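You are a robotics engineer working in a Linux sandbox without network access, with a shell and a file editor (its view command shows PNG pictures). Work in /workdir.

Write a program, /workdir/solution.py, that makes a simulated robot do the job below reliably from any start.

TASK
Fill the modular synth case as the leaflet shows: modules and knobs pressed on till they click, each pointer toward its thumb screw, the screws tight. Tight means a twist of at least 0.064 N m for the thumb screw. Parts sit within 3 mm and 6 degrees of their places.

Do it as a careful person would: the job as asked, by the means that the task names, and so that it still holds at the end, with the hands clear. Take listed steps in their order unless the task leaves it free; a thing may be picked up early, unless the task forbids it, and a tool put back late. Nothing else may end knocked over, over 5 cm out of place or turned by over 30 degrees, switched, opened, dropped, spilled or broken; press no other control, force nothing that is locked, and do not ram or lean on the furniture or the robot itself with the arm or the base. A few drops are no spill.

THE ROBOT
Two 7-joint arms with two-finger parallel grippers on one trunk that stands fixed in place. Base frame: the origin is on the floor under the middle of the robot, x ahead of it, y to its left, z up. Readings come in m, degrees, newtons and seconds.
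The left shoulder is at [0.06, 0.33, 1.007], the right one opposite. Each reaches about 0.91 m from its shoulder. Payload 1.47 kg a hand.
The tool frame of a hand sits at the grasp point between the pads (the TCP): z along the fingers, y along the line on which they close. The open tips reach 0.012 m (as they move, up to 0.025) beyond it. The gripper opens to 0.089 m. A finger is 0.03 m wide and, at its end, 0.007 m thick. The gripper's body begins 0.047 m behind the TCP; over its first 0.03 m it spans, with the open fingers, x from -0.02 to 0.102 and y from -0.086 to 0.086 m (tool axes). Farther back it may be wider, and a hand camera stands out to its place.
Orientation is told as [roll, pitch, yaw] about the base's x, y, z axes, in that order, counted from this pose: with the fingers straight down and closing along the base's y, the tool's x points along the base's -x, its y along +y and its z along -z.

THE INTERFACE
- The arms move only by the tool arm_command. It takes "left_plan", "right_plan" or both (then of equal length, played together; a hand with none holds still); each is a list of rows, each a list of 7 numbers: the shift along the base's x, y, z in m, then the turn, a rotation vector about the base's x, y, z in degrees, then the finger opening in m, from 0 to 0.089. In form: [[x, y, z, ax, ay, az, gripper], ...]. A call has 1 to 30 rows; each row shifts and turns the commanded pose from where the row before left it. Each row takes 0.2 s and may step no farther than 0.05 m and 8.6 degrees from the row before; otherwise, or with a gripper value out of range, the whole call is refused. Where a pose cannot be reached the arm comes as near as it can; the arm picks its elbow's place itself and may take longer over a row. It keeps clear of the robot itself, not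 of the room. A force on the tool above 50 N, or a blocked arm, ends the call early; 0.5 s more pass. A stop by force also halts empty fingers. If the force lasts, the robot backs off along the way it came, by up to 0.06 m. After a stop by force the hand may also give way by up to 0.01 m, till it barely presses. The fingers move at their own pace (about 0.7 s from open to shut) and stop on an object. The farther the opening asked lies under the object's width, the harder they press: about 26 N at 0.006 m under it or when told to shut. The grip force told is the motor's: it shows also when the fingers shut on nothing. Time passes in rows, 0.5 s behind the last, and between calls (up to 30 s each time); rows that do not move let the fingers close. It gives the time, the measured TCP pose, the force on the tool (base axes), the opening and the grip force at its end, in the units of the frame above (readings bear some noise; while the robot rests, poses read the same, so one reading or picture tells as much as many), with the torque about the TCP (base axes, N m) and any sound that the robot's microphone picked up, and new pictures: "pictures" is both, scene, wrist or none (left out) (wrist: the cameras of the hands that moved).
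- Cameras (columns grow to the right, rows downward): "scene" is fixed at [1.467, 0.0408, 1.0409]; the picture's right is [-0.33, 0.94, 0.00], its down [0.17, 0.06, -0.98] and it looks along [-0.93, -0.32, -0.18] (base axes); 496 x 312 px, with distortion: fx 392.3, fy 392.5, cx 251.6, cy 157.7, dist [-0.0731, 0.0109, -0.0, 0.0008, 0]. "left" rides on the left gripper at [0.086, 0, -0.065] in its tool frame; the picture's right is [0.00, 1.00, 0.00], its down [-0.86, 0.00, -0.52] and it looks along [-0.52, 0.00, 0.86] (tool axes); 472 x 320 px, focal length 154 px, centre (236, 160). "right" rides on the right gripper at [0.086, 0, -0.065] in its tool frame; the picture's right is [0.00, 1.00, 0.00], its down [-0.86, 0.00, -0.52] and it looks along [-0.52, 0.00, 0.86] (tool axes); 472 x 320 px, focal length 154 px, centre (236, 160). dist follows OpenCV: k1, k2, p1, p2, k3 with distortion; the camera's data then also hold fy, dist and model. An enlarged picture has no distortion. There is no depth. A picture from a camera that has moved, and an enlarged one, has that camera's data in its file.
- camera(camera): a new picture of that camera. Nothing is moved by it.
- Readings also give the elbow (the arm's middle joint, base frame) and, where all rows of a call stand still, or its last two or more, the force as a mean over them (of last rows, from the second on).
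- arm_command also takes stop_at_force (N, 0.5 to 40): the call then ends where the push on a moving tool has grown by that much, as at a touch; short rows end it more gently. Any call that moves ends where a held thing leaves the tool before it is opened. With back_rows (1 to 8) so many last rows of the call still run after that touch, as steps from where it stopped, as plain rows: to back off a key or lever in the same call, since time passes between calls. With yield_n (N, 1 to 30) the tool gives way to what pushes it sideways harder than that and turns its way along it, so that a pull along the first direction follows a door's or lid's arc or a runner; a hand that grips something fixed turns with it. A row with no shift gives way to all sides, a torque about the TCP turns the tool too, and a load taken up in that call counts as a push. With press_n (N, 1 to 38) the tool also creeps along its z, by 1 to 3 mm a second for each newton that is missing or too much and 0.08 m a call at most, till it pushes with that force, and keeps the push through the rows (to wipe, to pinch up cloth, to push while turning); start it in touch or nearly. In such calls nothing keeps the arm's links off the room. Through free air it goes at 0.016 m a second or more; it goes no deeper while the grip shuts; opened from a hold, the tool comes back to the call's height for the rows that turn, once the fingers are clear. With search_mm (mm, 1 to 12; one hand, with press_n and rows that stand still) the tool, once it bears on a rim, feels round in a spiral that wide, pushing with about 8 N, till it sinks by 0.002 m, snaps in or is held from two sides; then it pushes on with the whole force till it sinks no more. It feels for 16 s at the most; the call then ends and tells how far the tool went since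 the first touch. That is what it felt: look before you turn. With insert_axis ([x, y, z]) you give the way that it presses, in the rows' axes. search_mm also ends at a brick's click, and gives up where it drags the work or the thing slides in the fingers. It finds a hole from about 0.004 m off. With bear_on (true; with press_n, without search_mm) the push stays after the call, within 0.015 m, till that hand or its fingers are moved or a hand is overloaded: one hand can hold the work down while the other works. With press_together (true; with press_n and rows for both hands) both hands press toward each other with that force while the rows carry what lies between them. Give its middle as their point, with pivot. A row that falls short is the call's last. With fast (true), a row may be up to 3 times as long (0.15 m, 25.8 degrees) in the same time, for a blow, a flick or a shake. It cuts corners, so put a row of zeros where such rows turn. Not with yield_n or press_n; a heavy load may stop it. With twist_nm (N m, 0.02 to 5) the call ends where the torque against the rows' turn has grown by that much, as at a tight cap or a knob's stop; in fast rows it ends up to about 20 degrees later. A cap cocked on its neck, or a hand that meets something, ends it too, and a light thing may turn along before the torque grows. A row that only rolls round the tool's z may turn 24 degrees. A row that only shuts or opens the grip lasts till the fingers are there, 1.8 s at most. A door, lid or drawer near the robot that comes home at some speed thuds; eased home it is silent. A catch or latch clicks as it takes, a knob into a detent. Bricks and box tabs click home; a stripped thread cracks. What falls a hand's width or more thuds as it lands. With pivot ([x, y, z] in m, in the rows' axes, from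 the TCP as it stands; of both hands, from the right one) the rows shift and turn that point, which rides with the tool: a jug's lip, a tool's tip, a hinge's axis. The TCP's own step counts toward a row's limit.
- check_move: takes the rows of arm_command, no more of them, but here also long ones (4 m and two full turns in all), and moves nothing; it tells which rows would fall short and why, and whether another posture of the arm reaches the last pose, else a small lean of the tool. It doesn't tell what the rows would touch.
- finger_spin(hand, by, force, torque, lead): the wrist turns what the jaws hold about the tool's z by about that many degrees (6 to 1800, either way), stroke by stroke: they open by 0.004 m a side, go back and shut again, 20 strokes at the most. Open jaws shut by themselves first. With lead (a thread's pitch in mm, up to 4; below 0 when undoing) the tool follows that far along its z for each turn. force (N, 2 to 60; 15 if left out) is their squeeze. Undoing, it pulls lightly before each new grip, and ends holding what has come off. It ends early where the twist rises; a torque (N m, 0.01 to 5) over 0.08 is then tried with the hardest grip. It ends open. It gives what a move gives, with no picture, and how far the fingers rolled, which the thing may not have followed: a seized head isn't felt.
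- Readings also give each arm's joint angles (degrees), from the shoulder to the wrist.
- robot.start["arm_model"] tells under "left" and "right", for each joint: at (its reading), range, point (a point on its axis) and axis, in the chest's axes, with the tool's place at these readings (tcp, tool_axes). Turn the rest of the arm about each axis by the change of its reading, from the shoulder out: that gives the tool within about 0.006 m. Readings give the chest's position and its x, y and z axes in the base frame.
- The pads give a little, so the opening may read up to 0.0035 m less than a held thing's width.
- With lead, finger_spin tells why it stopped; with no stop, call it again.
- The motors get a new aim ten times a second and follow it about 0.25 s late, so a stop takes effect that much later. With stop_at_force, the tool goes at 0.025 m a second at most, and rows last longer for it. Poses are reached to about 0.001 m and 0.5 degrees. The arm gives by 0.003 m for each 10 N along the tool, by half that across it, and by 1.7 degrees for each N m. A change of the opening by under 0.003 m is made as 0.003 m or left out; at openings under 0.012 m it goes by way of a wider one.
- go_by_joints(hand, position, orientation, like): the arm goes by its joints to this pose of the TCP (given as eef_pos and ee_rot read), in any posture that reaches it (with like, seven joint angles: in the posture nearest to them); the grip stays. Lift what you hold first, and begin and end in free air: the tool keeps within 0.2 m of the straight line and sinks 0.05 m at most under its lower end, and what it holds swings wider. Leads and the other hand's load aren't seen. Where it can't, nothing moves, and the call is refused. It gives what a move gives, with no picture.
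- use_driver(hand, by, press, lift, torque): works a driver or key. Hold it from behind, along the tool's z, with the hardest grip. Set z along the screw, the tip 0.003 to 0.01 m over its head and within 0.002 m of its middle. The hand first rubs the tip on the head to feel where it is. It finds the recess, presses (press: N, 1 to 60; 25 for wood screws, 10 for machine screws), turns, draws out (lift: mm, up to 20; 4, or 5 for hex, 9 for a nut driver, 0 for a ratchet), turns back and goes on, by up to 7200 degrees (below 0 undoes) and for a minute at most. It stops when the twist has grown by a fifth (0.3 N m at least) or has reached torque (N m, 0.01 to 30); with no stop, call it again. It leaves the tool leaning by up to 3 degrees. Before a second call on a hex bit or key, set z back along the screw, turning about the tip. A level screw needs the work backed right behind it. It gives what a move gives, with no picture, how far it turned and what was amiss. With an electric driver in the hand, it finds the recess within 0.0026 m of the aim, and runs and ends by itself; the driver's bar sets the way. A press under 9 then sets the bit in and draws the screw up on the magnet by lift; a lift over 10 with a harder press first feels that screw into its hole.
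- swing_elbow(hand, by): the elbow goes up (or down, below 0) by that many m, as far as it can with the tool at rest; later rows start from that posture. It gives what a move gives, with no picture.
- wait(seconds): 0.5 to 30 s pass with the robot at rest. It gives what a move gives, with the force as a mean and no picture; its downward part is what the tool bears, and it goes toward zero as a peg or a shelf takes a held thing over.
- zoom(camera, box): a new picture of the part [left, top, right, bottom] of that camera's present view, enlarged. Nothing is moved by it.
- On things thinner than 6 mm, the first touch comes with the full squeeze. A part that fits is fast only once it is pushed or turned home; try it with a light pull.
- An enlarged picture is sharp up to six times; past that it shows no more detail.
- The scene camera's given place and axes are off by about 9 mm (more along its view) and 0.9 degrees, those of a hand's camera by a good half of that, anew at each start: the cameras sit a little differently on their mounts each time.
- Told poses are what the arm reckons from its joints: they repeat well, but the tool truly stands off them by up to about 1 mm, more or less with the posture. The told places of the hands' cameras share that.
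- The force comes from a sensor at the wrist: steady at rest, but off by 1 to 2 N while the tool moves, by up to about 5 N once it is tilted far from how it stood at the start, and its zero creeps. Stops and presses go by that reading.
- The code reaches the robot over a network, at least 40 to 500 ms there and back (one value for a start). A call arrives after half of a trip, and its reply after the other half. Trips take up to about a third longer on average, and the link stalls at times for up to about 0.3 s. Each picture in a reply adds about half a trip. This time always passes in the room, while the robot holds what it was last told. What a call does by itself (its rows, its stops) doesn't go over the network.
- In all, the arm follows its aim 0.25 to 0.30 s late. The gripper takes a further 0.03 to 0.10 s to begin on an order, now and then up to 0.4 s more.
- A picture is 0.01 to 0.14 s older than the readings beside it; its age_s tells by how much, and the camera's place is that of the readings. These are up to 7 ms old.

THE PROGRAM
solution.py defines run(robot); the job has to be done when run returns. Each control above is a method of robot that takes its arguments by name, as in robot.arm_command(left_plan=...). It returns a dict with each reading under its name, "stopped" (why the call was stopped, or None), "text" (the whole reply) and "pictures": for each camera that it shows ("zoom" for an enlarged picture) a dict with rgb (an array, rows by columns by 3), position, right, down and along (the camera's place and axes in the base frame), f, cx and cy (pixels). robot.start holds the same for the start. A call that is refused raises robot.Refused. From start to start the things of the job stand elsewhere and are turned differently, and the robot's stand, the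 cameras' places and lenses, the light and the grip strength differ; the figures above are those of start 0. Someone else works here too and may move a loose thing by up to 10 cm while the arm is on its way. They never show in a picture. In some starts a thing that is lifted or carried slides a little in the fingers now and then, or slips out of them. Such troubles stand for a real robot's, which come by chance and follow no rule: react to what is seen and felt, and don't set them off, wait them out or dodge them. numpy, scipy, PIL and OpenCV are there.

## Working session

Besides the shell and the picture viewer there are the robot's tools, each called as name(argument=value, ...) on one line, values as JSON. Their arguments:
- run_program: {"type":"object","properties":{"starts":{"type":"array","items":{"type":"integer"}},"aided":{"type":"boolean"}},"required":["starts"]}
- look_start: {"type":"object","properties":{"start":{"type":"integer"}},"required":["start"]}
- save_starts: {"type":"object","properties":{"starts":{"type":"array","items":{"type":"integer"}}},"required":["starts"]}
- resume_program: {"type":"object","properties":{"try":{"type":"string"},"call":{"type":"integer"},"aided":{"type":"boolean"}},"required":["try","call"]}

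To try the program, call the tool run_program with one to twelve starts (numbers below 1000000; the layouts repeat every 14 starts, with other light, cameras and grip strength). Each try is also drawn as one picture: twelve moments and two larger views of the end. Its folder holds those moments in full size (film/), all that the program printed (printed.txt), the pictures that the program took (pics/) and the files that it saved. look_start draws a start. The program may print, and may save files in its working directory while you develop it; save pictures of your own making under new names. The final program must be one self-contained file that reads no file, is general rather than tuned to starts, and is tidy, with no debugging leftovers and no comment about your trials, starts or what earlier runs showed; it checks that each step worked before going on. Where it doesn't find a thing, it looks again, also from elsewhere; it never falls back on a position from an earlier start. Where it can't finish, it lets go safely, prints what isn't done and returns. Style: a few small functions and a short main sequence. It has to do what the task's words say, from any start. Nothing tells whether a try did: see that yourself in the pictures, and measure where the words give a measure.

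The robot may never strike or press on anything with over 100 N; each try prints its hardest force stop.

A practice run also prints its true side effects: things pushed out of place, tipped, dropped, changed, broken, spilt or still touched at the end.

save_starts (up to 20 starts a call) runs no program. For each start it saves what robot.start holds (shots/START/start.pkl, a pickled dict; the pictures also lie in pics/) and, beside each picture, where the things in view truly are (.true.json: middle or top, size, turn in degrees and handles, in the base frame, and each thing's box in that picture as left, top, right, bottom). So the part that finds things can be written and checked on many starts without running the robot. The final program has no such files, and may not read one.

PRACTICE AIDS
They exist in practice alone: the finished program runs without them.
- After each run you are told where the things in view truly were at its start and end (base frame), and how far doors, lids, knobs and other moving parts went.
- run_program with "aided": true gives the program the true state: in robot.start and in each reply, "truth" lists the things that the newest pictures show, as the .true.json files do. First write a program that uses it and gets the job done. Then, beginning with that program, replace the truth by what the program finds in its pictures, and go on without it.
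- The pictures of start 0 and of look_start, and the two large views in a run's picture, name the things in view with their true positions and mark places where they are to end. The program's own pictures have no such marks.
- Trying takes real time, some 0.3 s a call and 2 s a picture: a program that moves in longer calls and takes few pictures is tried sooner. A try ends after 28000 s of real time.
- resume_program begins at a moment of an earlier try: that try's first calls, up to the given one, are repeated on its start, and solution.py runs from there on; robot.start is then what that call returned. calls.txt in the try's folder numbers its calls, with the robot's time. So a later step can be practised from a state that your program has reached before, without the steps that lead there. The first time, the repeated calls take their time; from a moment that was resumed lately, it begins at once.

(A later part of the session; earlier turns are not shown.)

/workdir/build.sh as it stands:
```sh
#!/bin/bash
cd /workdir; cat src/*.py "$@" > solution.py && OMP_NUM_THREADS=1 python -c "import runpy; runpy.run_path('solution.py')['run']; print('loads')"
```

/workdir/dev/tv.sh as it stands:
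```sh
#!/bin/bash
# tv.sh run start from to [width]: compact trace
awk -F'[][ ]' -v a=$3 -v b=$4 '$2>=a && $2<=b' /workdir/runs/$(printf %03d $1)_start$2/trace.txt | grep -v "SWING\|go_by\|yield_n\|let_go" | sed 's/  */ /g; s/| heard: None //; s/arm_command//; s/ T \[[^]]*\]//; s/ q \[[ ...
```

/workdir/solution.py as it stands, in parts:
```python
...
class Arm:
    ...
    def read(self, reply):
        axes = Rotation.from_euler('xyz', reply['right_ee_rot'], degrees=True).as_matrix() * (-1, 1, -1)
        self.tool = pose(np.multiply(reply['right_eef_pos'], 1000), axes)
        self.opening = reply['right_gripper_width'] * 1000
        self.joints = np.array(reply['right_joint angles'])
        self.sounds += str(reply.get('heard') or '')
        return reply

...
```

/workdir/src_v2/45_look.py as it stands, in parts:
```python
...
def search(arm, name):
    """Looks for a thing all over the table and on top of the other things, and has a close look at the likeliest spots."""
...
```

run_program(starts=[827,830,808,836,837,838,839,840,841,842,843,844])

```text
start 827: the program ran to its end; ended at 1451 s after 598 calls; force stops 0; side effects: none; picture: runs/053_start827/film.png
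truly, at the start (base frame, m): modular synth case middle [0.744, -0.173, 0.752], turned -169.0 degrees; oscillator module middle [0.559, -0.116, 0.756], turned -179.0 degrees; noise module middle [0.93, -0.301, 0.756], turned -180.0 degrees; filter module middle [0.486, -0.121, 0.756], turned -180.0 degrees; thumb screw middle [0.475, -0.331, 0.738], turned 64.0 degrees; thumb screw middle [0.589, -0.328, 0.738], turned -140.0 degrees; thumb screw middle [0.528, -0.02, 0.738], turned -18.0 degrees; blue knob middle [0.772, -0.345, 0.738], turned -62.0 degrees; red knob middle [0.708, -0.346, 0.738], turned 49.0 degrees; modular synth leaflet middle [0.69, -0.484, 0.863], turned 180.0 degrees; screw block middle [0.525, -0.272, 0.738], turned 180.0 degrees
truly, at the end (base frame, m): modular synth case middle [0.704, -0.17, 0.752], turned -175.0 degrees; oscillator module middle [0.749, -0.167, 0.764], turned -176.0 degrees; noise module middle [0.699, -0.171, 0.764], turned -176.0 degrees; filter module middle [0.653, -0.174, 0.764], turned -176.0 degrees; thumb screw middle [0.703, -0.227, 0.773], turned 96.0 degrees; thumb screw middle [0.754, -0.223, 0.773], turned 84.0 degrees; thumb screw middle [0.658, -0.23, 0.773], turned 110.0 degrees; blue knob middle [0.751, -0.185, 0.781], turned -175.0 degrees; red knob middle [0.655, -0.192, 0.781], turned -176.0 degrees; screw block middle [0.526, -0.272, 0.738], turned -180.0 degrees; modular synth leaflet middle [0.69, -0.484, 0.863], turned 180.0 degrees
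{'oscillator': [0.1, 0.2, 0.4], 'noise': [0.8, 0.6, 0.4], 'filter': [-0.1, 0.3, -0.4], 'screw 1': [0.3, -0.6, 0.7], 'screw 2': [0.6, -0.1, 0.6], 'screw 3': [0.6, 0.3, 0.4], 'blue knob': [-0.6, -0.5, -0.2], 'red knob': [-0.2, 1.1, -0.5]}
troubles: None clock 1450.9 calls 598
MB 533

start 830: the program ran to its end; ended at 1920 s after 754 calls; force stops 0; side effects: none; picture: runs/053_start830/film.png
truly, at the start (base frame, m): modular synth case middle [0.701, -0.111, 0.752], turned -88.0 degrees; oscillator module middle [0.571, -0.017, 0.756], turned -7.0 degrees; noise module middle [0.87, -0.128, 0.75], turned -143.0 degrees; filter module middle [0.455, -0.067, 0.756], turned -179.0 degrees; thumb screw middle [0.416, -0.309, 0.738], turned 3.0 degrees; thumb screw middle [0.444, -0.227, 0.738], turned 63.0 degrees; thumb screw middle [0.594, -0.159, 0.738], turned -13.0 degrees; blue knob middle [0.555, -0.234, 0.738], turned -62.0 degrees; red knob middle [0.601, -0.246, 0.738], turned -94.0 degrees; screw block middle [0.525, -0.172, 0.738], turned 180.0 degrees; modular synth leaflet middle [0.69, -0.384, 0.863], turned 180.0 degrees
truly, at the end (base frame, m): modular synth case middle [0.657, -0.099, 0.752], turned -73.0 degrees; oscillator module middle [0.643, -0.056, 0.764], turned -73.0 degrees; noise module middle [0.658, -0.104, 0.764], turned -72.0 degrees; filter module middle [0.671, -0.148, 0.764], turned -73.0 degrees; thumb screw middle [0.712, -0.088, 0.773], turned 123.0 degrees; thumb screw middle [0.725, -0.132, 0.773], turned 82.0 degrees; thumb screw middle [0.697, -0.039, 0.773], turned 69.0 degrees; blue knob middle [0.66, -0.05, 0.781], turned -73.0 degrees; red knob middle [0.689, -0.143, 0.781], turned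 -72.0 degrees; screw block middle [0.525, -0.172, 0.738], turned 179.0 degrees; modular synth leaflet middle [0.69, -0.384, 0.863], turned 180.0 degrees
{'oscillator': [-0.5, -0.4, -0.2], 'noise': [-0.1, -1.1, 0.5], 'filter': [-0.1, -0.7, -0.1], 'screw 1': [1.0, -0.5, 0.5], 'screw 2': [0.7, 0.0, 0.4], 'screw 3': [1.4, 0.1, 0.6], 'blue knob': [1.0, 0.1, 0.2], 'red knob': [0.6, 0.8, 0.8]}
troubles: None clock 1920.3 calls 754
MB 537

start 808: the program ran to its end; ended at 1549 s after 719 calls; force stops 0; side effects: none; picture: runs/053_start808/film.png
truly, at the start (base frame, m): modular synth case middle [0.748, -0.183, 0.752], turned -74.0 degrees; oscillator module middle [0.575, -0.165, 0.756], turned -164.0 degrees; noise module middle [0.911, -0.333, 0.756], turned -170.0 degrees; filter module middle [0.48, -0.261, 0.756], turned 175.0 degrees; thumb screw middle [0.784, -0.342, 0.738], turned -92.0 degrees; thumb screw middle [0.486, -0.443, 0.738], turned 58.0 degrees; thumb screw middle [0.416, -0.295, 0.738], turned 70.0 degrees; blue knob middle [0.436, -0.161, 0.738], turned -79.0 degrees; red knob middle [0.682, -0.382, 0.738], turned 86.0 degrees; screw block middle [0.525, -0.372, 0.738], turned 180.0 degrees; modular synth leaflet middle [0.69, -0.584, 0.863], turned 180.0 degrees
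truly, at the end (base frame, m): modular synth case middle [0.685, -0.176, 0.752], turned -75.0 degrees; oscillator module middle [0.673, -0.132, 0.764], turned -75.0 degrees; noise module middle [0.686, -0.18, 0.764], turned -75.0 degrees; filter module middle [0.698, -0.225, 0.764], turned -75.0 degrees; thumb screw middle [0.741, -0.166, 0.773], turned 130.0 degrees; thumb screw middle [0.727, -0.117, 0.773], turned 104.0 degrees; thumb screw middle [0.752, -0.21, 0.773], turned 90.0 degrees; blue knob middle [0.691, -0.127, 0.781], turned -75.0 degrees; red knob middle [0.716, -0.22, 0.781], turned -77.0 degrees; screw block middle [0.525, -0.372, 0.738], turned 180.0 degrees
{'oscillator': [0.0, 0.2, -0.1], 'noise': [-0.1, 0.2, 0.3], 'filter': [-0.4, 0.3, 0.3], 'screw 1': [0.8, 0.2, -0.4], 'screw 2': [0.9, -0.8, -0.5], 'screw 3': [1.0, -0.3, -0.1], 'blue knob': [1.2, -0.3, 0.4], 'red knob': [-0.2, -0.6, -2.1]}
troubles: ['[293] a move was stopped in row 5 : the held thing left the tool'] clock 1549.3 calls 719
MB 537

start 836: the program ran to its end; ended at 1712 s after 635 calls; force stops 0; side effects: none; picture: runs/053_start836/film.png
truly, at the start (base frame, m): modular synth case middle [0.748, -0.183, 0.752], turned -74.0 degrees; oscillator module middle [0.575, -0.165, 0.756], turned -164.0 degrees; noise module middle [0.911, -0.333, 0.756], turned -170.0 degrees; filter module middle [0.48, -0.261, 0.756], turned 175.0 degrees; thumb screw middle [0.784, -0.342, 0.738], turned -92.0 degrees; thumb screw middle [0.486, -0.443, 0.738], turned 58.0 degrees; thumb screw middle [0.416, -0.295, 0.738], turned 70.0 degrees; blue knob middle [0.436, -0.161, 0.738], turned -79.0 degrees; red knob middle [0.682, -0.382, 0.738], turned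 86.0 degrees; screw block middle [0.525, -0.372, 0.738], turned 180.0 degrees; modular synth leaflet middle [0.69, -0.584, 0.863], turned 180.0 degrees
truly, at the end (base frame, m): modular synth case middle [0.685, -0.174, 0.752], turned -75.0 degrees; oscillator module middle [0.673, -0.13, 0.764], turned -75.0 degrees; noise module middle [0.686, -0.178, 0.764], turned -74.0 degrees; filter module middle [0.698, -0.223, 0.764], turned -75.0 degrees; thumb screw middle [0.727, -0.115, 0.773], turned 125.0 degrees; thumb screw middle [0.74, -0.164, 0.773], turned 103.0 degrees; thumb screw middle [0.752, -0.208, 0.773], turned 94.0 degrees; blue knob middle [0.69, -0.125, 0.781], turned -74.0 degrees; red knob middle [0.715, -0.218, 0.781], turned -77.0 degrees; screw block middle [0.525, -0.372, 0.738], turned 179.0 degrees
{'oscillator': [-0.4, -0.3, 0.2], 'noise': [-0.7, 0.9, -0.2], 'filter': [0.1, 0.3, -0.3], 'screw 1': [1.4, 0.5, 0.8], 'screw 2': [0.8, -0.7, -0.8], 'screw 3': [1.7, 0.6, 0.7], 'blue knob': [0.8, 0.1, 0.2], 'red knob': [0.4, -1.3, -1.9]}
troubles: None clock 1711.5 calls 635
MB 534

start 837: the program ran to its end; ended at 1410 s after 591 calls; force stops 0; side effects: none; picture: runs/053_start837/film.png
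truly, at the start (base frame, m): modular synth case middle [0.687, -0.316, 0.752], turned 88.0 degrees; oscillator module middle [0.671, -0.089, 0.756], turned -177.0 degrees; noise module middle [0.882, -0.22, 0.75], turned 51.0 degrees; filter module middle [0.545, -0.163, 0.756], turned -179.0 degrees; thumb screw middle [0.432, -0.412, 0.738], turned 162.0 degrees; thumb screw middle [0.498, -0.425, 0.738], turned 116.0 degrees; thumb screw middle [0.552, -0.31, 0.738], turned -13.0 degrees; blue knob middle [0.545, -0.431, 0.738], turned -17.0 degrees; red knob middle [0.546, -0.272, 0.738], turned 171.0 degrees; screw block middle [0.525, -0.372, 0.738], turned 180.0 degrees; modular synth leaflet middle [0.705, -0.57, 0.863], turned 178.0 degrees
truly, at the end (base frame, m): modular synth case middle [0.682, -0.316, 0.752], turned 89.0 degrees; oscillator module middle [0.681, -0.362, 0.764], turned 89.0 degrees; noise module middle [0.682, -0.311, 0.764], turned 89.0 degrees; filter module middle [0.683, -0.265, 0.764], turned 89.0 degrees; thumb screw middle [0.626, -0.31, 0.773], turned 105.0 degrees; thumb screw middle [0.625, -0.361, 0.773], turned 75.0 degrees; thumb screw middle [0.627, -0.264, 0.773], turned 122.0 degrees; blue knob middle [0.663, -0.361, 0.781], turned 90.0 degrees; red knob middle [0.665, -0.265, 0.781], turned 90.0 degrees; screw block middle [0.526, -0.373, 0.738], turned -180.0 degrees
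{'oscillator': [-0.1, -0.3, 0.2], 'noise': [0.1, 0.2, -0.2], 'filter': [-0.1, 0.0, -0.2], 'screw 1': [0.6, -0.5, 0.4], 'screw 2': [0.4, -0.4, 0.5], 'screw 3': [0.9, 0.1, 0.8], 'blue knob': [0.4, -0.5, 0.7], 'red knob': [0.2, -1.1, 0.8]}
troubles: None clock 1409.9 calls 591
MB 552

start 838: the program ran to its end; ended at 1652 s after 706 calls; force stops 0; side effects: none; picture: runs/053_start838/film.png
truly, at the start (base frame, m): modular synth case middle [0.806, 0.0, 0.752], turned -16.0 degrees; oscillator module middle [0.61, 0.059, 0.756], turned -5.0 degrees; noise module middle [0.758, -0.179, 0.75], turned -84.0 degrees; filter module middle [0.492, 0.069, 0.756], turned -27.0 degrees; thumb screw middle [0.619, -0.159, 0.738], turned -10.0 degrees; thumb screw middle [0.567, -0.109, 0.738], turned 11.0 degrees; thumb screw middle [0.633, -0.227, 0.738], turned -41.0 degrees; blue knob middle [0.431, -0.086, 0.738], turned 108.0 degrees; red knob middle [0.623, -0.094, 0.738], turned -123.0 degrees; screw block middle [0.525, -0.172, 0.738], turned 180.0 degrees; modular synth leaflet middle [0.69, -0.384, 0.863], turned 180.0 degrees
truly, at the end (base frame, m): modular synth case middle [0.566, 0.037, 0.752], turned -18.0 degrees; oscillator module middle [0.523, 0.051, 0.764], turned -18.0 degrees; noise module middle [0.571, 0.035, 0.764], turned -18.0 degrees; filter module middle [0.615, 0.021, 0.764], turned -18.0 degrees; thumb screw middle [0.54, 0.104, 0.773], turned 119.0 degrees; thumb screw middle [0.589, 0.088, 0.773], turned 123.0 degrees; thumb screw middle [0.632, 0.074, 0.773], turned 157.0 degrees; blue knob middle [0.528, 0.068, 0.781], turned -18.0 degrees; red knob middle [0.62, 0.038, 0.781], turned -19.0 degrees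; screw block middle [0.525, -0.172, 0.738], turned 180.0 degrees; modular synth leaflet middle [0.69, -0.384, 0.863], turned 180.0 degrees
{'oscillator': [0.3, -0.2, 0.1], 'noise': [0.7, -0.3, 0.8], 'filter': [1.2, 0.1, -0.2], 'screw 1': [1.2, 1.0, 0.3], 'screw 2': [-0.1, 1.1, 0.5], 'screw 3': [0.1, 0.5, -0.6], 'blue knob': [1.0, 1.0, -0.6], 'red knob': [0.1, 0.6, -0.4]}
troubles: ['[124] the noise is no longer where it was'] clock 1652.4 calls 706
MB 514

start 839: the program ran to its end; ended at 1547 s after 709 calls; force stops 0; side effects: none; picture: runs/053_start839/film.png
truly, at the start (base frame, m): modular synth case middle [0.754, -0.237, 0.752], turned 5.0 degrees; oscillator module middle [0.585, -0.052, 0.756], turned -159.0 degrees; noise module middle [0.928, -0.292, 0.756], turned 168.0 degrees; filter module middle [0.463, -0.048, 0.756], turned 172.0 degrees; thumb screw middle [0.589, -0.324, 0.738], turned -157.0 degrees; thumb screw middle [0.483, -0.346, 0.738], turned -39.0 degrees; thumb screw middle [0.702, -0.031, 0.738], turned 175.0 degrees; blue knob middle [0.733, -0.345, 0.738], turned -174.0 degrees; red knob middle [0.425, -0.405, 0.738], turned 32.0 degrees; modular synth leaflet middle [0.692, -0.475, 0.863], turned -180.0 degrees; screw block middle [0.525, -0.272, 0.738], turned 180.0 degrees
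truly, at the end (base frame, m): modular synth case middle [0.71, -0.215, 0.752], turned 21.0 degrees; oscillator module middle [0.667, -0.232, 0.764], turned 22.0 degrees; noise module middle [0.715, -0.214, 0.764], turned 22.0 degrees; filter module middle [0.758, -0.197, 0.764], turned 22.0 degrees; thumb screw middle [0.648, -0.179, 0.773], turned 121.0 degrees; thumb screw middle [0.738, -0.145, 0.773], turned 88.0 degrees; thumb screw middle [0.695, -0.161, 0.773], turned 111.0 degrees; blue knob middle [0.661, -0.215, 0.781], turned 21.0 degrees; red knob middle [0.751, -0.18, 0.781], turned 20.0 degrees; screw block middle [0.525, -0.272, 0.738], turned 180.0 degrees; modular synth leaflet middle [0.692, -0.475, 0.863], turned -180.0 degrees
{'oscillator': [-0.2, -0.1, 0.2], 'noise': [0.7, -0.2, -0.1], 'filter': [-0.1, -0.3, -0.1], 'screw 1': [1.3, 0.8, -0.7], 'screw 2': [1.0, 0.8, -0.7], 'screw 3': [0.5, 0.5, 0.3], 'blue knob': [-0.2, -0.9, -0.1], 'red knob': [0.9, 0.6, -1.8]}
troubles: ['[123] the noise is no longer where it was'] clock 1546.7 calls 709
MB 511

start 840: the program ran to its end; ended at 1637 s after 697 calls; force stops 0; side effects: none; picture: runs/053_start840/film.png
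truly, at the start (base frame, m): modular synth case middle [0.759, -0.198, 0.752], turned -63.0 degrees; oscillator module middle [0.588, -0.245, 0.756], turned -178.0 degrees; noise module middle [0.921, -0.282, 0.756], turned 174.0 degrees; filter module middle [0.479, -0.23, 0.756], turned -155.0 degrees; thumb screw middle [0.628, -0.421, 0.738], turned -29.0 degrees; thumb screw middle [0.679, -0.392, 0.738], turned 66.0 degrees; thumb screw middle [0.579, -0.42, 0.738], turned 106.0 degrees; blue knob middle [0.499, -0.453, 0.738], turned 6.0 degrees; red knob middle [0.422, -0.411, 0.738], turned -91.0 degrees; screw block middle [0.525, -0.372, 0.738], turned 180.0 degrees
truly, at the end (base frame, m): modular synth case middle [0.68, -0.19, 0.752], turned -64.0 degrees; oscillator module middle [0.661, -0.148, 0.764], turned -64.0 degrees; noise module middle [0.683, -0.194, 0.764], turned -64.0 degrees; filter module middle [0.703, -0.235, 0.764], turned -64.0 degrees; thumb screw middle [0.711, -0.124, 0.773], turned 136.0 degrees; thumb screw middle [0.753, -0.211, 0.773], turned -87.0 degrees; thumb screw middle [0.733, -0.17, 0.773], turned 97.0 degrees; blue knob middle [0.677, -0.141, 0.781], turned -63.0 degrees; red knob middle [0.719, -0.227, 0.781], turned -65.0 degrees; screw block middle [0.526, -0.373, 0.738], turned -179.0 degrees
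{'oscillator': [0.2, 0.4, 0.3], 'noise': [-0.1, -0.0, -0.0], 'filter': [0.1, -0.2, 0.4], 'screw 1': [0.8, 1.0, 0.6], 'screw 2': [1.3, 1.0, -0.5], 'screw 3': [0.7, 1.2, 0.0], 'blue knob': [1.3, 0.6, 1.0], 'red knob': [0.6, 1.1, -0.4]}
troubles: ['[232] the screw 3 is no longer where it was'] clock 1637.2 calls 697
MB 522

start 841: the program ran to its end; ended at 1502 s after 638 calls; force stops 0; side effects: none; picture: runs/053_start841/film.png
truly, at the start (base frame, m): modular synth case middle [0.744, -0.173, 0.752], turned -169.0 degrees; oscillator module middle [0.559, -0.117, 0.756], turned -179.0 degrees; noise module middle [0.93, -0.301, 0.756], turned -180.0 degrees; filter module middle [0.486, -0.121, 0.756], turned -180.0 degrees; thumb screw middle [0.475, -0.331, 0.738], turned 64.0 degrees; thumb screw middle [0.589, -0.328, 0.738], turned -140.0 degrees; thumb screw middle [0.528, -0.02, 0.738], turned -18.0 degrees; blue knob middle [0.772, -0.345, 0.738], turned -62.0 degrees; red knob middle [0.708, -0.346, 0.738], turned 49.0 degrees; modular synth leaflet middle [0.69, -0.484, 0.863], turned 180.0 degrees; screw block middle [0.525, -0.272, 0.738], turned 180.0 degrees
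truly, at the end (base frame, m): modular synth case middle [0.704, -0.167, 0.752], turned -175.0 degrees; oscillator module middle [0.75, -0.163, 0.764], turned -175.0 degrees; noise module middle [0.699, -0.167, 0.764], turned -176.0 degrees; filter module middle [0.654, -0.171, 0.764], turned -175.0 degrees; thumb screw middle [0.704, -0.223, 0.773], turned 96.0 degrees; thumb screw middle [0.755, -0.218, 0.773], turned 128.0 degrees; thumb screw middle [0.658, -0.227, 0.773], turned 110.0 degrees; blue knob middle [0.751, -0.181, 0.781], turned -175.0 degrees; red knob middle [0.655, -0.189, 0.781], turned -176.0 degrees; screw block middle [0.525, -0.271, 0.738], turned -180.0 degrees; modular synth leaflet middle [0.69, -0.484, 0.863], turned 180.0 degrees
{'oscillator': [-0.4, -0.4, 0.5], 'noise': [0.2, -0.2, -0.4], 'filter': [0.7, -0.2, -0.1], 'screw 1': [1.7, -0.0, 0.4], 'screw 2': [1.4, -0.5, 0.4], 'screw 3': [0.2, -0.1, -0.1], 'blue knob': [0.1, -0.8, -0.3], 'red knob': [0.2, 0.8, -1.1]}
troubles: None clock 1501.5 calls 638
MB 549

start 842: the program ran to its end; ended at 1623 s after 621 calls; force stops 0; side effects: none; picture: runs/053_start842/film.png
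truly, at the start (base frame, m): modular synth case middle [0.776, -0.121, 0.752], turned -180.0 degrees; oscillator module middle [0.617, 0.033, 0.756], turned -167.0 degrees; noise module middle [0.74, -0.263, 0.75], turned 90.0 degrees; filter module middle [0.502, 0.093, 0.756], turned -146.0 degrees; thumb screw middle [0.502, -0.28, 0.738], turned 21.0 degrees; thumb screw middle [0.606, -0.133, 0.738], turned -29.0 degrees; thumb screw middle [0.44, -0.231, 0.738], turned 97.0 degrees; blue knob middle [0.608, -0.268, 0.738], turned 128.0 degrees; red knob middle [0.57, -0.082, 0.738], turned 95.0 degrees; modular synth leaflet middle [0.709, -0.43, 0.863], turned 179.0 degrees; screw block middle [0.525, -0.222, 0.738], turned 180.0 degrees
truly, at the end (base frame, m): modular synth case middle [0.714, -0.118, 0.752], turned 169.0 degrees; oscillator module middle [0.759, -0.127, 0.764], turned 170.0 degrees; noise module middle [0.709, -0.117, 0.764], turned 169.0 degrees; filter module middle [0.664, -0.109, 0.764], turned 169.0 degrees; thumb screw middle [0.654, -0.164, 0.773], turned 96.0 degrees; thumb screw middle [0.748, -0.182, 0.773], turned 130.0 degrees; thumb screw middle [0.699, -0.172, 0.773], turned 104.0 degrees; blue knob middle [0.756, -0.145, 0.781], turned 170.0 degrees; red knob middle [0.661, -0.127, 0.781], turned 169.0 degrees; screw block middle [0.525, -0.222, 0.738], turned -180.0 degrees; modular synth leaflet middle [0.709, -0.43, 0.863], turned 179.0 degrees
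{'oscillator': [1.0, 0.2, -0.2], 'noise': [-0.1, 0.3, 0.5], 'filter': [0.5, -0.2, 0.0], 'screw 1': [0.9, -0.3, 0.8], 'screw 2': [1.5, -0.3, -0.1], 'screw 3': [0.8, -1.3, 0.8], 'blue knob': [0.5, 0.7, 0.6], 'red knob': [1.0, -1.1, -0.1]}
troubles: None clock 1622.3 calls 621
MB 215

start 843: the program ran to its end; ended at 1817 s after 762 calls; force stops 0; side effects: none; picture: runs/053_start843/film.png
truly, at the start (base frame, m): modular synth case middle [0.741, -0.107, 0.752], turned 2.0 degrees; oscillator module middle [0.569, -0.068, 0.756], turned -177.0 degrees; noise module middle [0.71, -0.235, 0.75], turned 87.0 degrees; filter module middle [0.489, -0.065, 0.756], turned -176.0 degrees; thumb screw middle [0.832, -0.312, 0.738], turned -153.0 degrees; thumb screw middle [0.56, -0.341, 0.738], turned -165.0 degrees; thumb screw middle [0.471, -0.328, 0.738], turned -176.0 degrees; blue knob middle [0.441, -0.37, 0.738], turned 97.0 degrees; red knob middle [0.722, -0.298, 0.738], turned 63.0 degrees; modular synth leaflet middle [0.69, -0.484, 0.863], turned 180.0 degrees; screw block middle [0.525, -0.272, 0.738], turned 180.0 degrees
truly, at the end (base frame, m): modular synth case middle [0.662, -0.122, 0.752], turned 1.0 degrees; oscillator module middle [0.616, -0.123, 0.764], turned 1.0 degrees; noise module middle [0.667, -0.122, 0.764], turned 1.0 degrees; filter module middle [0.713, -0.121, 0.764], turned 1.0 degrees; thumb screw middle [0.666, -0.066, 0.773], turned -173.0 degrees; thumb screw middle [0.615, -0.067, 0.773], turned 138.0 degrees; thumb screw middle [0.712, -0.065, 0.773], turned 83.0 degrees; blue knob middle [0.616, -0.105, 0.781], turned 0.0 degrees; red knob middle [0.712, -0.103, 0.781], turned 0.0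 degrees; screw block middle [0.525, -0.273, 0.738], turned -180.0 degrees; modular synth leaflet middle [0.69, -0.484, 0.863], turned 180.0 degrees
{'oscillator': [0.3, 0.0, 0.0], 'noise': [0.3, -0.0, 0.6], 'filter': [0.5, -0.2, -0.7], 'screw 1': [0.3, 0.6, 1.0], 'screw 2': [1.1, 0.8, 0.8], 'screw 3': [-0.3, 0.1, 0.3], 'blue knob': [0.4, 0.0, -0.5], 'red knob': [0.3, -0.4, -0.7]}
troubles: ['[368] a move was stopped in row 3 : the held thing left the tool'] clock 1816.9 calls 762
MB 535

start 844: the program ran to its end; ended at 1685 s after 754 calls; force stops 0; side effects: none; picture: runs/053_start844/film.png
truly, at the start (base frame, m): modular synth case middle [0.701, -0.111, 0.752], turned -88.0 degrees; oscillator module middle [0.571, -0.017, 0.756], turned -7.0 degrees; noise module middle [0.87, -0.128, 0.75], turned -143.0 degrees; filter module middle [0.455, -0.067, 0.756], turned -179.0 degrees; thumb screw middle [0.416, -0.309, 0.738], turned 3.0 degrees; thumb screw middle [0.444, -0.227, 0.738], turned 63.0 degrees; thumb screw middle [0.594, -0.159, 0.738], turned -13.0 degrees; blue knob middle [0.555, -0.234, 0.738], turned -62.0 degrees; red knob middle [0.601, -0.246, 0.738], turned -94.0 degrees; modular synth leaflet middle [0.69, -0.384, 0.863], turned 180.0 degrees; screw block middle [0.525, -0.172, 0.738], turned 180.0 degrees
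truly, at the end (base frame, m): modular synth case middle [0.656, -0.1, 0.752], turned -73.0 degrees; oscillator module middle [0.643, -0.056, 0.764], turned -73.0 degrees; noise module middle [0.658, -0.104, 0.764], turned -73.0 degrees; filter module middle [0.671, -0.148, 0.764], turned -74.0 degrees; thumb screw middle [0.724, -0.132, 0.773], turned 95.0 degrees; thumb screw middle [0.697, -0.04, 0.773], turned 101.0 degrees; thumb screw middle [0.711, -0.088, 0.773], turned 54.0 degrees; blue knob middle [0.66, -0.051, 0.781], turned -73.0 degrees; red knob middle [0.688, -0.143, 0.781], turned -74.0 degrees; screw block middle [0.525, -0.172, 0.738], turned 180.0 degrees; modular synth leaflet middle [0.69, -0.384, 0.863], turned 180.0 degrees
{'oscillator': [0.5, -0.7, -0.4], 'noise': [1.1, -0.4, 0.5], 'filter': [-0.5, 0.4, 0.3], 'screw 1': [0.9, -0.3, -0.6], 'screw 2': [0.9, -0.4, 0.0], 'screw 3': [0.7, -0.4, 1.1], 'blue knob': [0.4, -0.8, -0.3], 'red knob': [1.0, 0.3, -0.9]}
troubles: None clock 1684.9 calls 754
MB 538
```

```bash
cd /workdir && grep -l leant runs/053*/trace.txt; cp -r src src_v14; ./build.sh && wc -l solution.py && python - <<'E'
import ast,re,collections
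s=open('solution.py').read();t=ast.parse(s)
words=collections.Counter(re.findall(r'\w+',s))
names=set()
for n in ast.walk(t):
    if isinstance(n,(ast.FunctionDef,ast.ClassDef)): names.add(n.name)
    if isinstance(n,ast.Name) and isinstance(n.ctx,ast.Store): names.add(n.id)
    if isinstance(n,ast.Attribute) and isinstance(n.ctx,ast.Store): names.add(n.attr)
    if isinstance(n,ast.alias): names.add(n.asname or n.name)
print('once:',[n for n in names if words[n]<2])
for f in ast.walk(t):
    if isinstance(f,ast.FunctionDef):
        loads={n.id for n in ast.walk(f) if isinstance(n,ast.Name) and isinstance(n.ctx,ast.Load)}
        st={n.id for n in ast.walk(f) if isinstance(n,ast.Name) and isinstance(n.ctx,ast.Store)}|{a.arg for a in f.args.args}
        u=st-loads-{'_'}
        if u: print(f.name,u)
print(max(len(l) for l in s.splitlines()),sum(len(l)>140 for l in s.splitlines()))
print(sorted(((f.end_lineno-f.lineno+1,f.name) for f in ast.walk(t) if isinstance(f,ast.FunctionDef)),reverse=True)[:8])
print([l for l in s.splitlines() if re.search(r'print|open\(|pickle|truth|#(?! ---)',l)])
E
for s in 838 839 840; do dev/tv.sh 53 $s 0 900 150 | grep -B4 -A9 TROUBLE | grep -E "fit|TROUBLE|plan|survey"; echo; done
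```

```text
loads
1516 solution.py
once: ['run']
outline {'self'}
147 3
[(26, 'align'), (25, 'match'), (23, 'fasten'), (21, 'push_on'), (19, 'get_ready'), (18, 'plan_tow'), (18, 'guess'), (18, 'face_grasps')]
['    """Convex solids (colour, corners), with the edges of the sharp ones and with the marks that are printed on them."""', "        print(f'Stopped, as {trouble}. Not done:', ', '.join(name for name in SEATS if name not in arm.fast))"]
[115] fit 104 noise 0.89 [ 757.7 -178.4 748.5] d [ 0.1 -0.8 -0.3 -0. 0. -0.4]
[115] plan noise w12 c0.27 t15@-84 > t70@120 table [516.2 -64.4 786.6] False 26.5s
[124] fit 105 noise 0.23 [ 756.5 -178.5 748.5] d [-1.2 -0.1 -0.1 0. 0. 0.1]
[124] !! TROUBLE the noise is no longer where it was
[134] fit 106 case 0.97 [805.3 -0.4 750.5] d [-0.1 0.3 -0.1 0. -0. 0. ]
[138] fit 107 noise 0.25 [ 759.2 -179. 748.6] d [ 1.5 -0.6 0. 0. 0. -1.5]
[148] fit 108 noise 0.21 [ 757. -178.6 748.5] d [-0.7 -0.2 0. 0. -0. 0.5]
[148] fit 109 noise 0.79 [ 694.2 -117.1 748.7] d [-63.5 61.3 0.1 6.3 1.5 4.3]
[148] plan noise w12 c0.32 t44@-80 > t35@30 table [512.8 -32.5 792.7] False 11.9s

[115] fit 104 noise 0.84 [ 928.4 -294.1 754.9] d [-1.8 1. -0.5 -0. 0. 1. ]
[115] plan noise w12 c0.23 t50@-12 > t50@120 table [576.5 -94.9 792.5] False 59.8s
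[123] fit 105 noise 0.18 [ 928.8 -294.5 754.9] d [ 0.4 -0.5 0. 0. 0. -0.2]
[123] !! TROUBLE the noise is no longer where it was
[131] fit 106 case 0.98 [ 753.7 -238.5 751.4] d [ 0.1 -0. 0.1 -0. 0. -0. ]
[134] fit 107 noise 0.39 [ 901.3 -281.1 755.2] d [-27.1 13. 0.3 0. -0. 101.9]
[140] fit 108 noise 0.44 [ 915.5 -274.3 750.8] d [-12.8 19.8 -4.1 161.4 -38.8 -0.5]
[140] fit 109 noise 0.91 [ 915.7 -253.8 754.8] d [-12.7 40.3 -0.1 -0.3 -0.1 0.7]
[140] plan noise w12 c0.23 t45@-12 > t45@30 table [572. -63. 793.3] False 9.9s

[226] fit 123 screw 3 0.73 [ 679.3 -388.9 737.8] d [ 0. -0.3 0.1 0. -0. 0.6]
[226] plan screw 3 w16 c0.35 t10@-113 > t75@-105 block [ 566.3 -352.9 771.2] True 5.7s
[232] fit 124 screw 3 0.21 [ 679.3 -390.6 737.8] d [ 0. -1.6 0.1 0. -0. 0.1]
[232] !! TROUBLE the screw 3 is no longer where it was
[245] fit 125 block 1.00 [ 526.1 -370. 738.3] d [ 0.2 0.1 -0. -0. -0. 0. ]
[250] fit 126 screw 3 0.13 [ 679.7 -389.1 737.8] d [ 0.4 -0.2 0. -0. 0. 1.1]
[254] fit 127 screw 3 0.10 [ 679.1 -389.2 737.8] d [-0.1 -0.3 -0. -0. 0. 0.9]
[267] fit 128 screw 3 0.89 [ 732.2 -386.3 737.9] d [ 2.7 3.7 -2.3 57.8 80.8 -74.4]
[267] plan screw 3 w16 c0.35 t10@96 > t75@-105 block [ 566.5 -352.9 771.1] True 5.6s
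```

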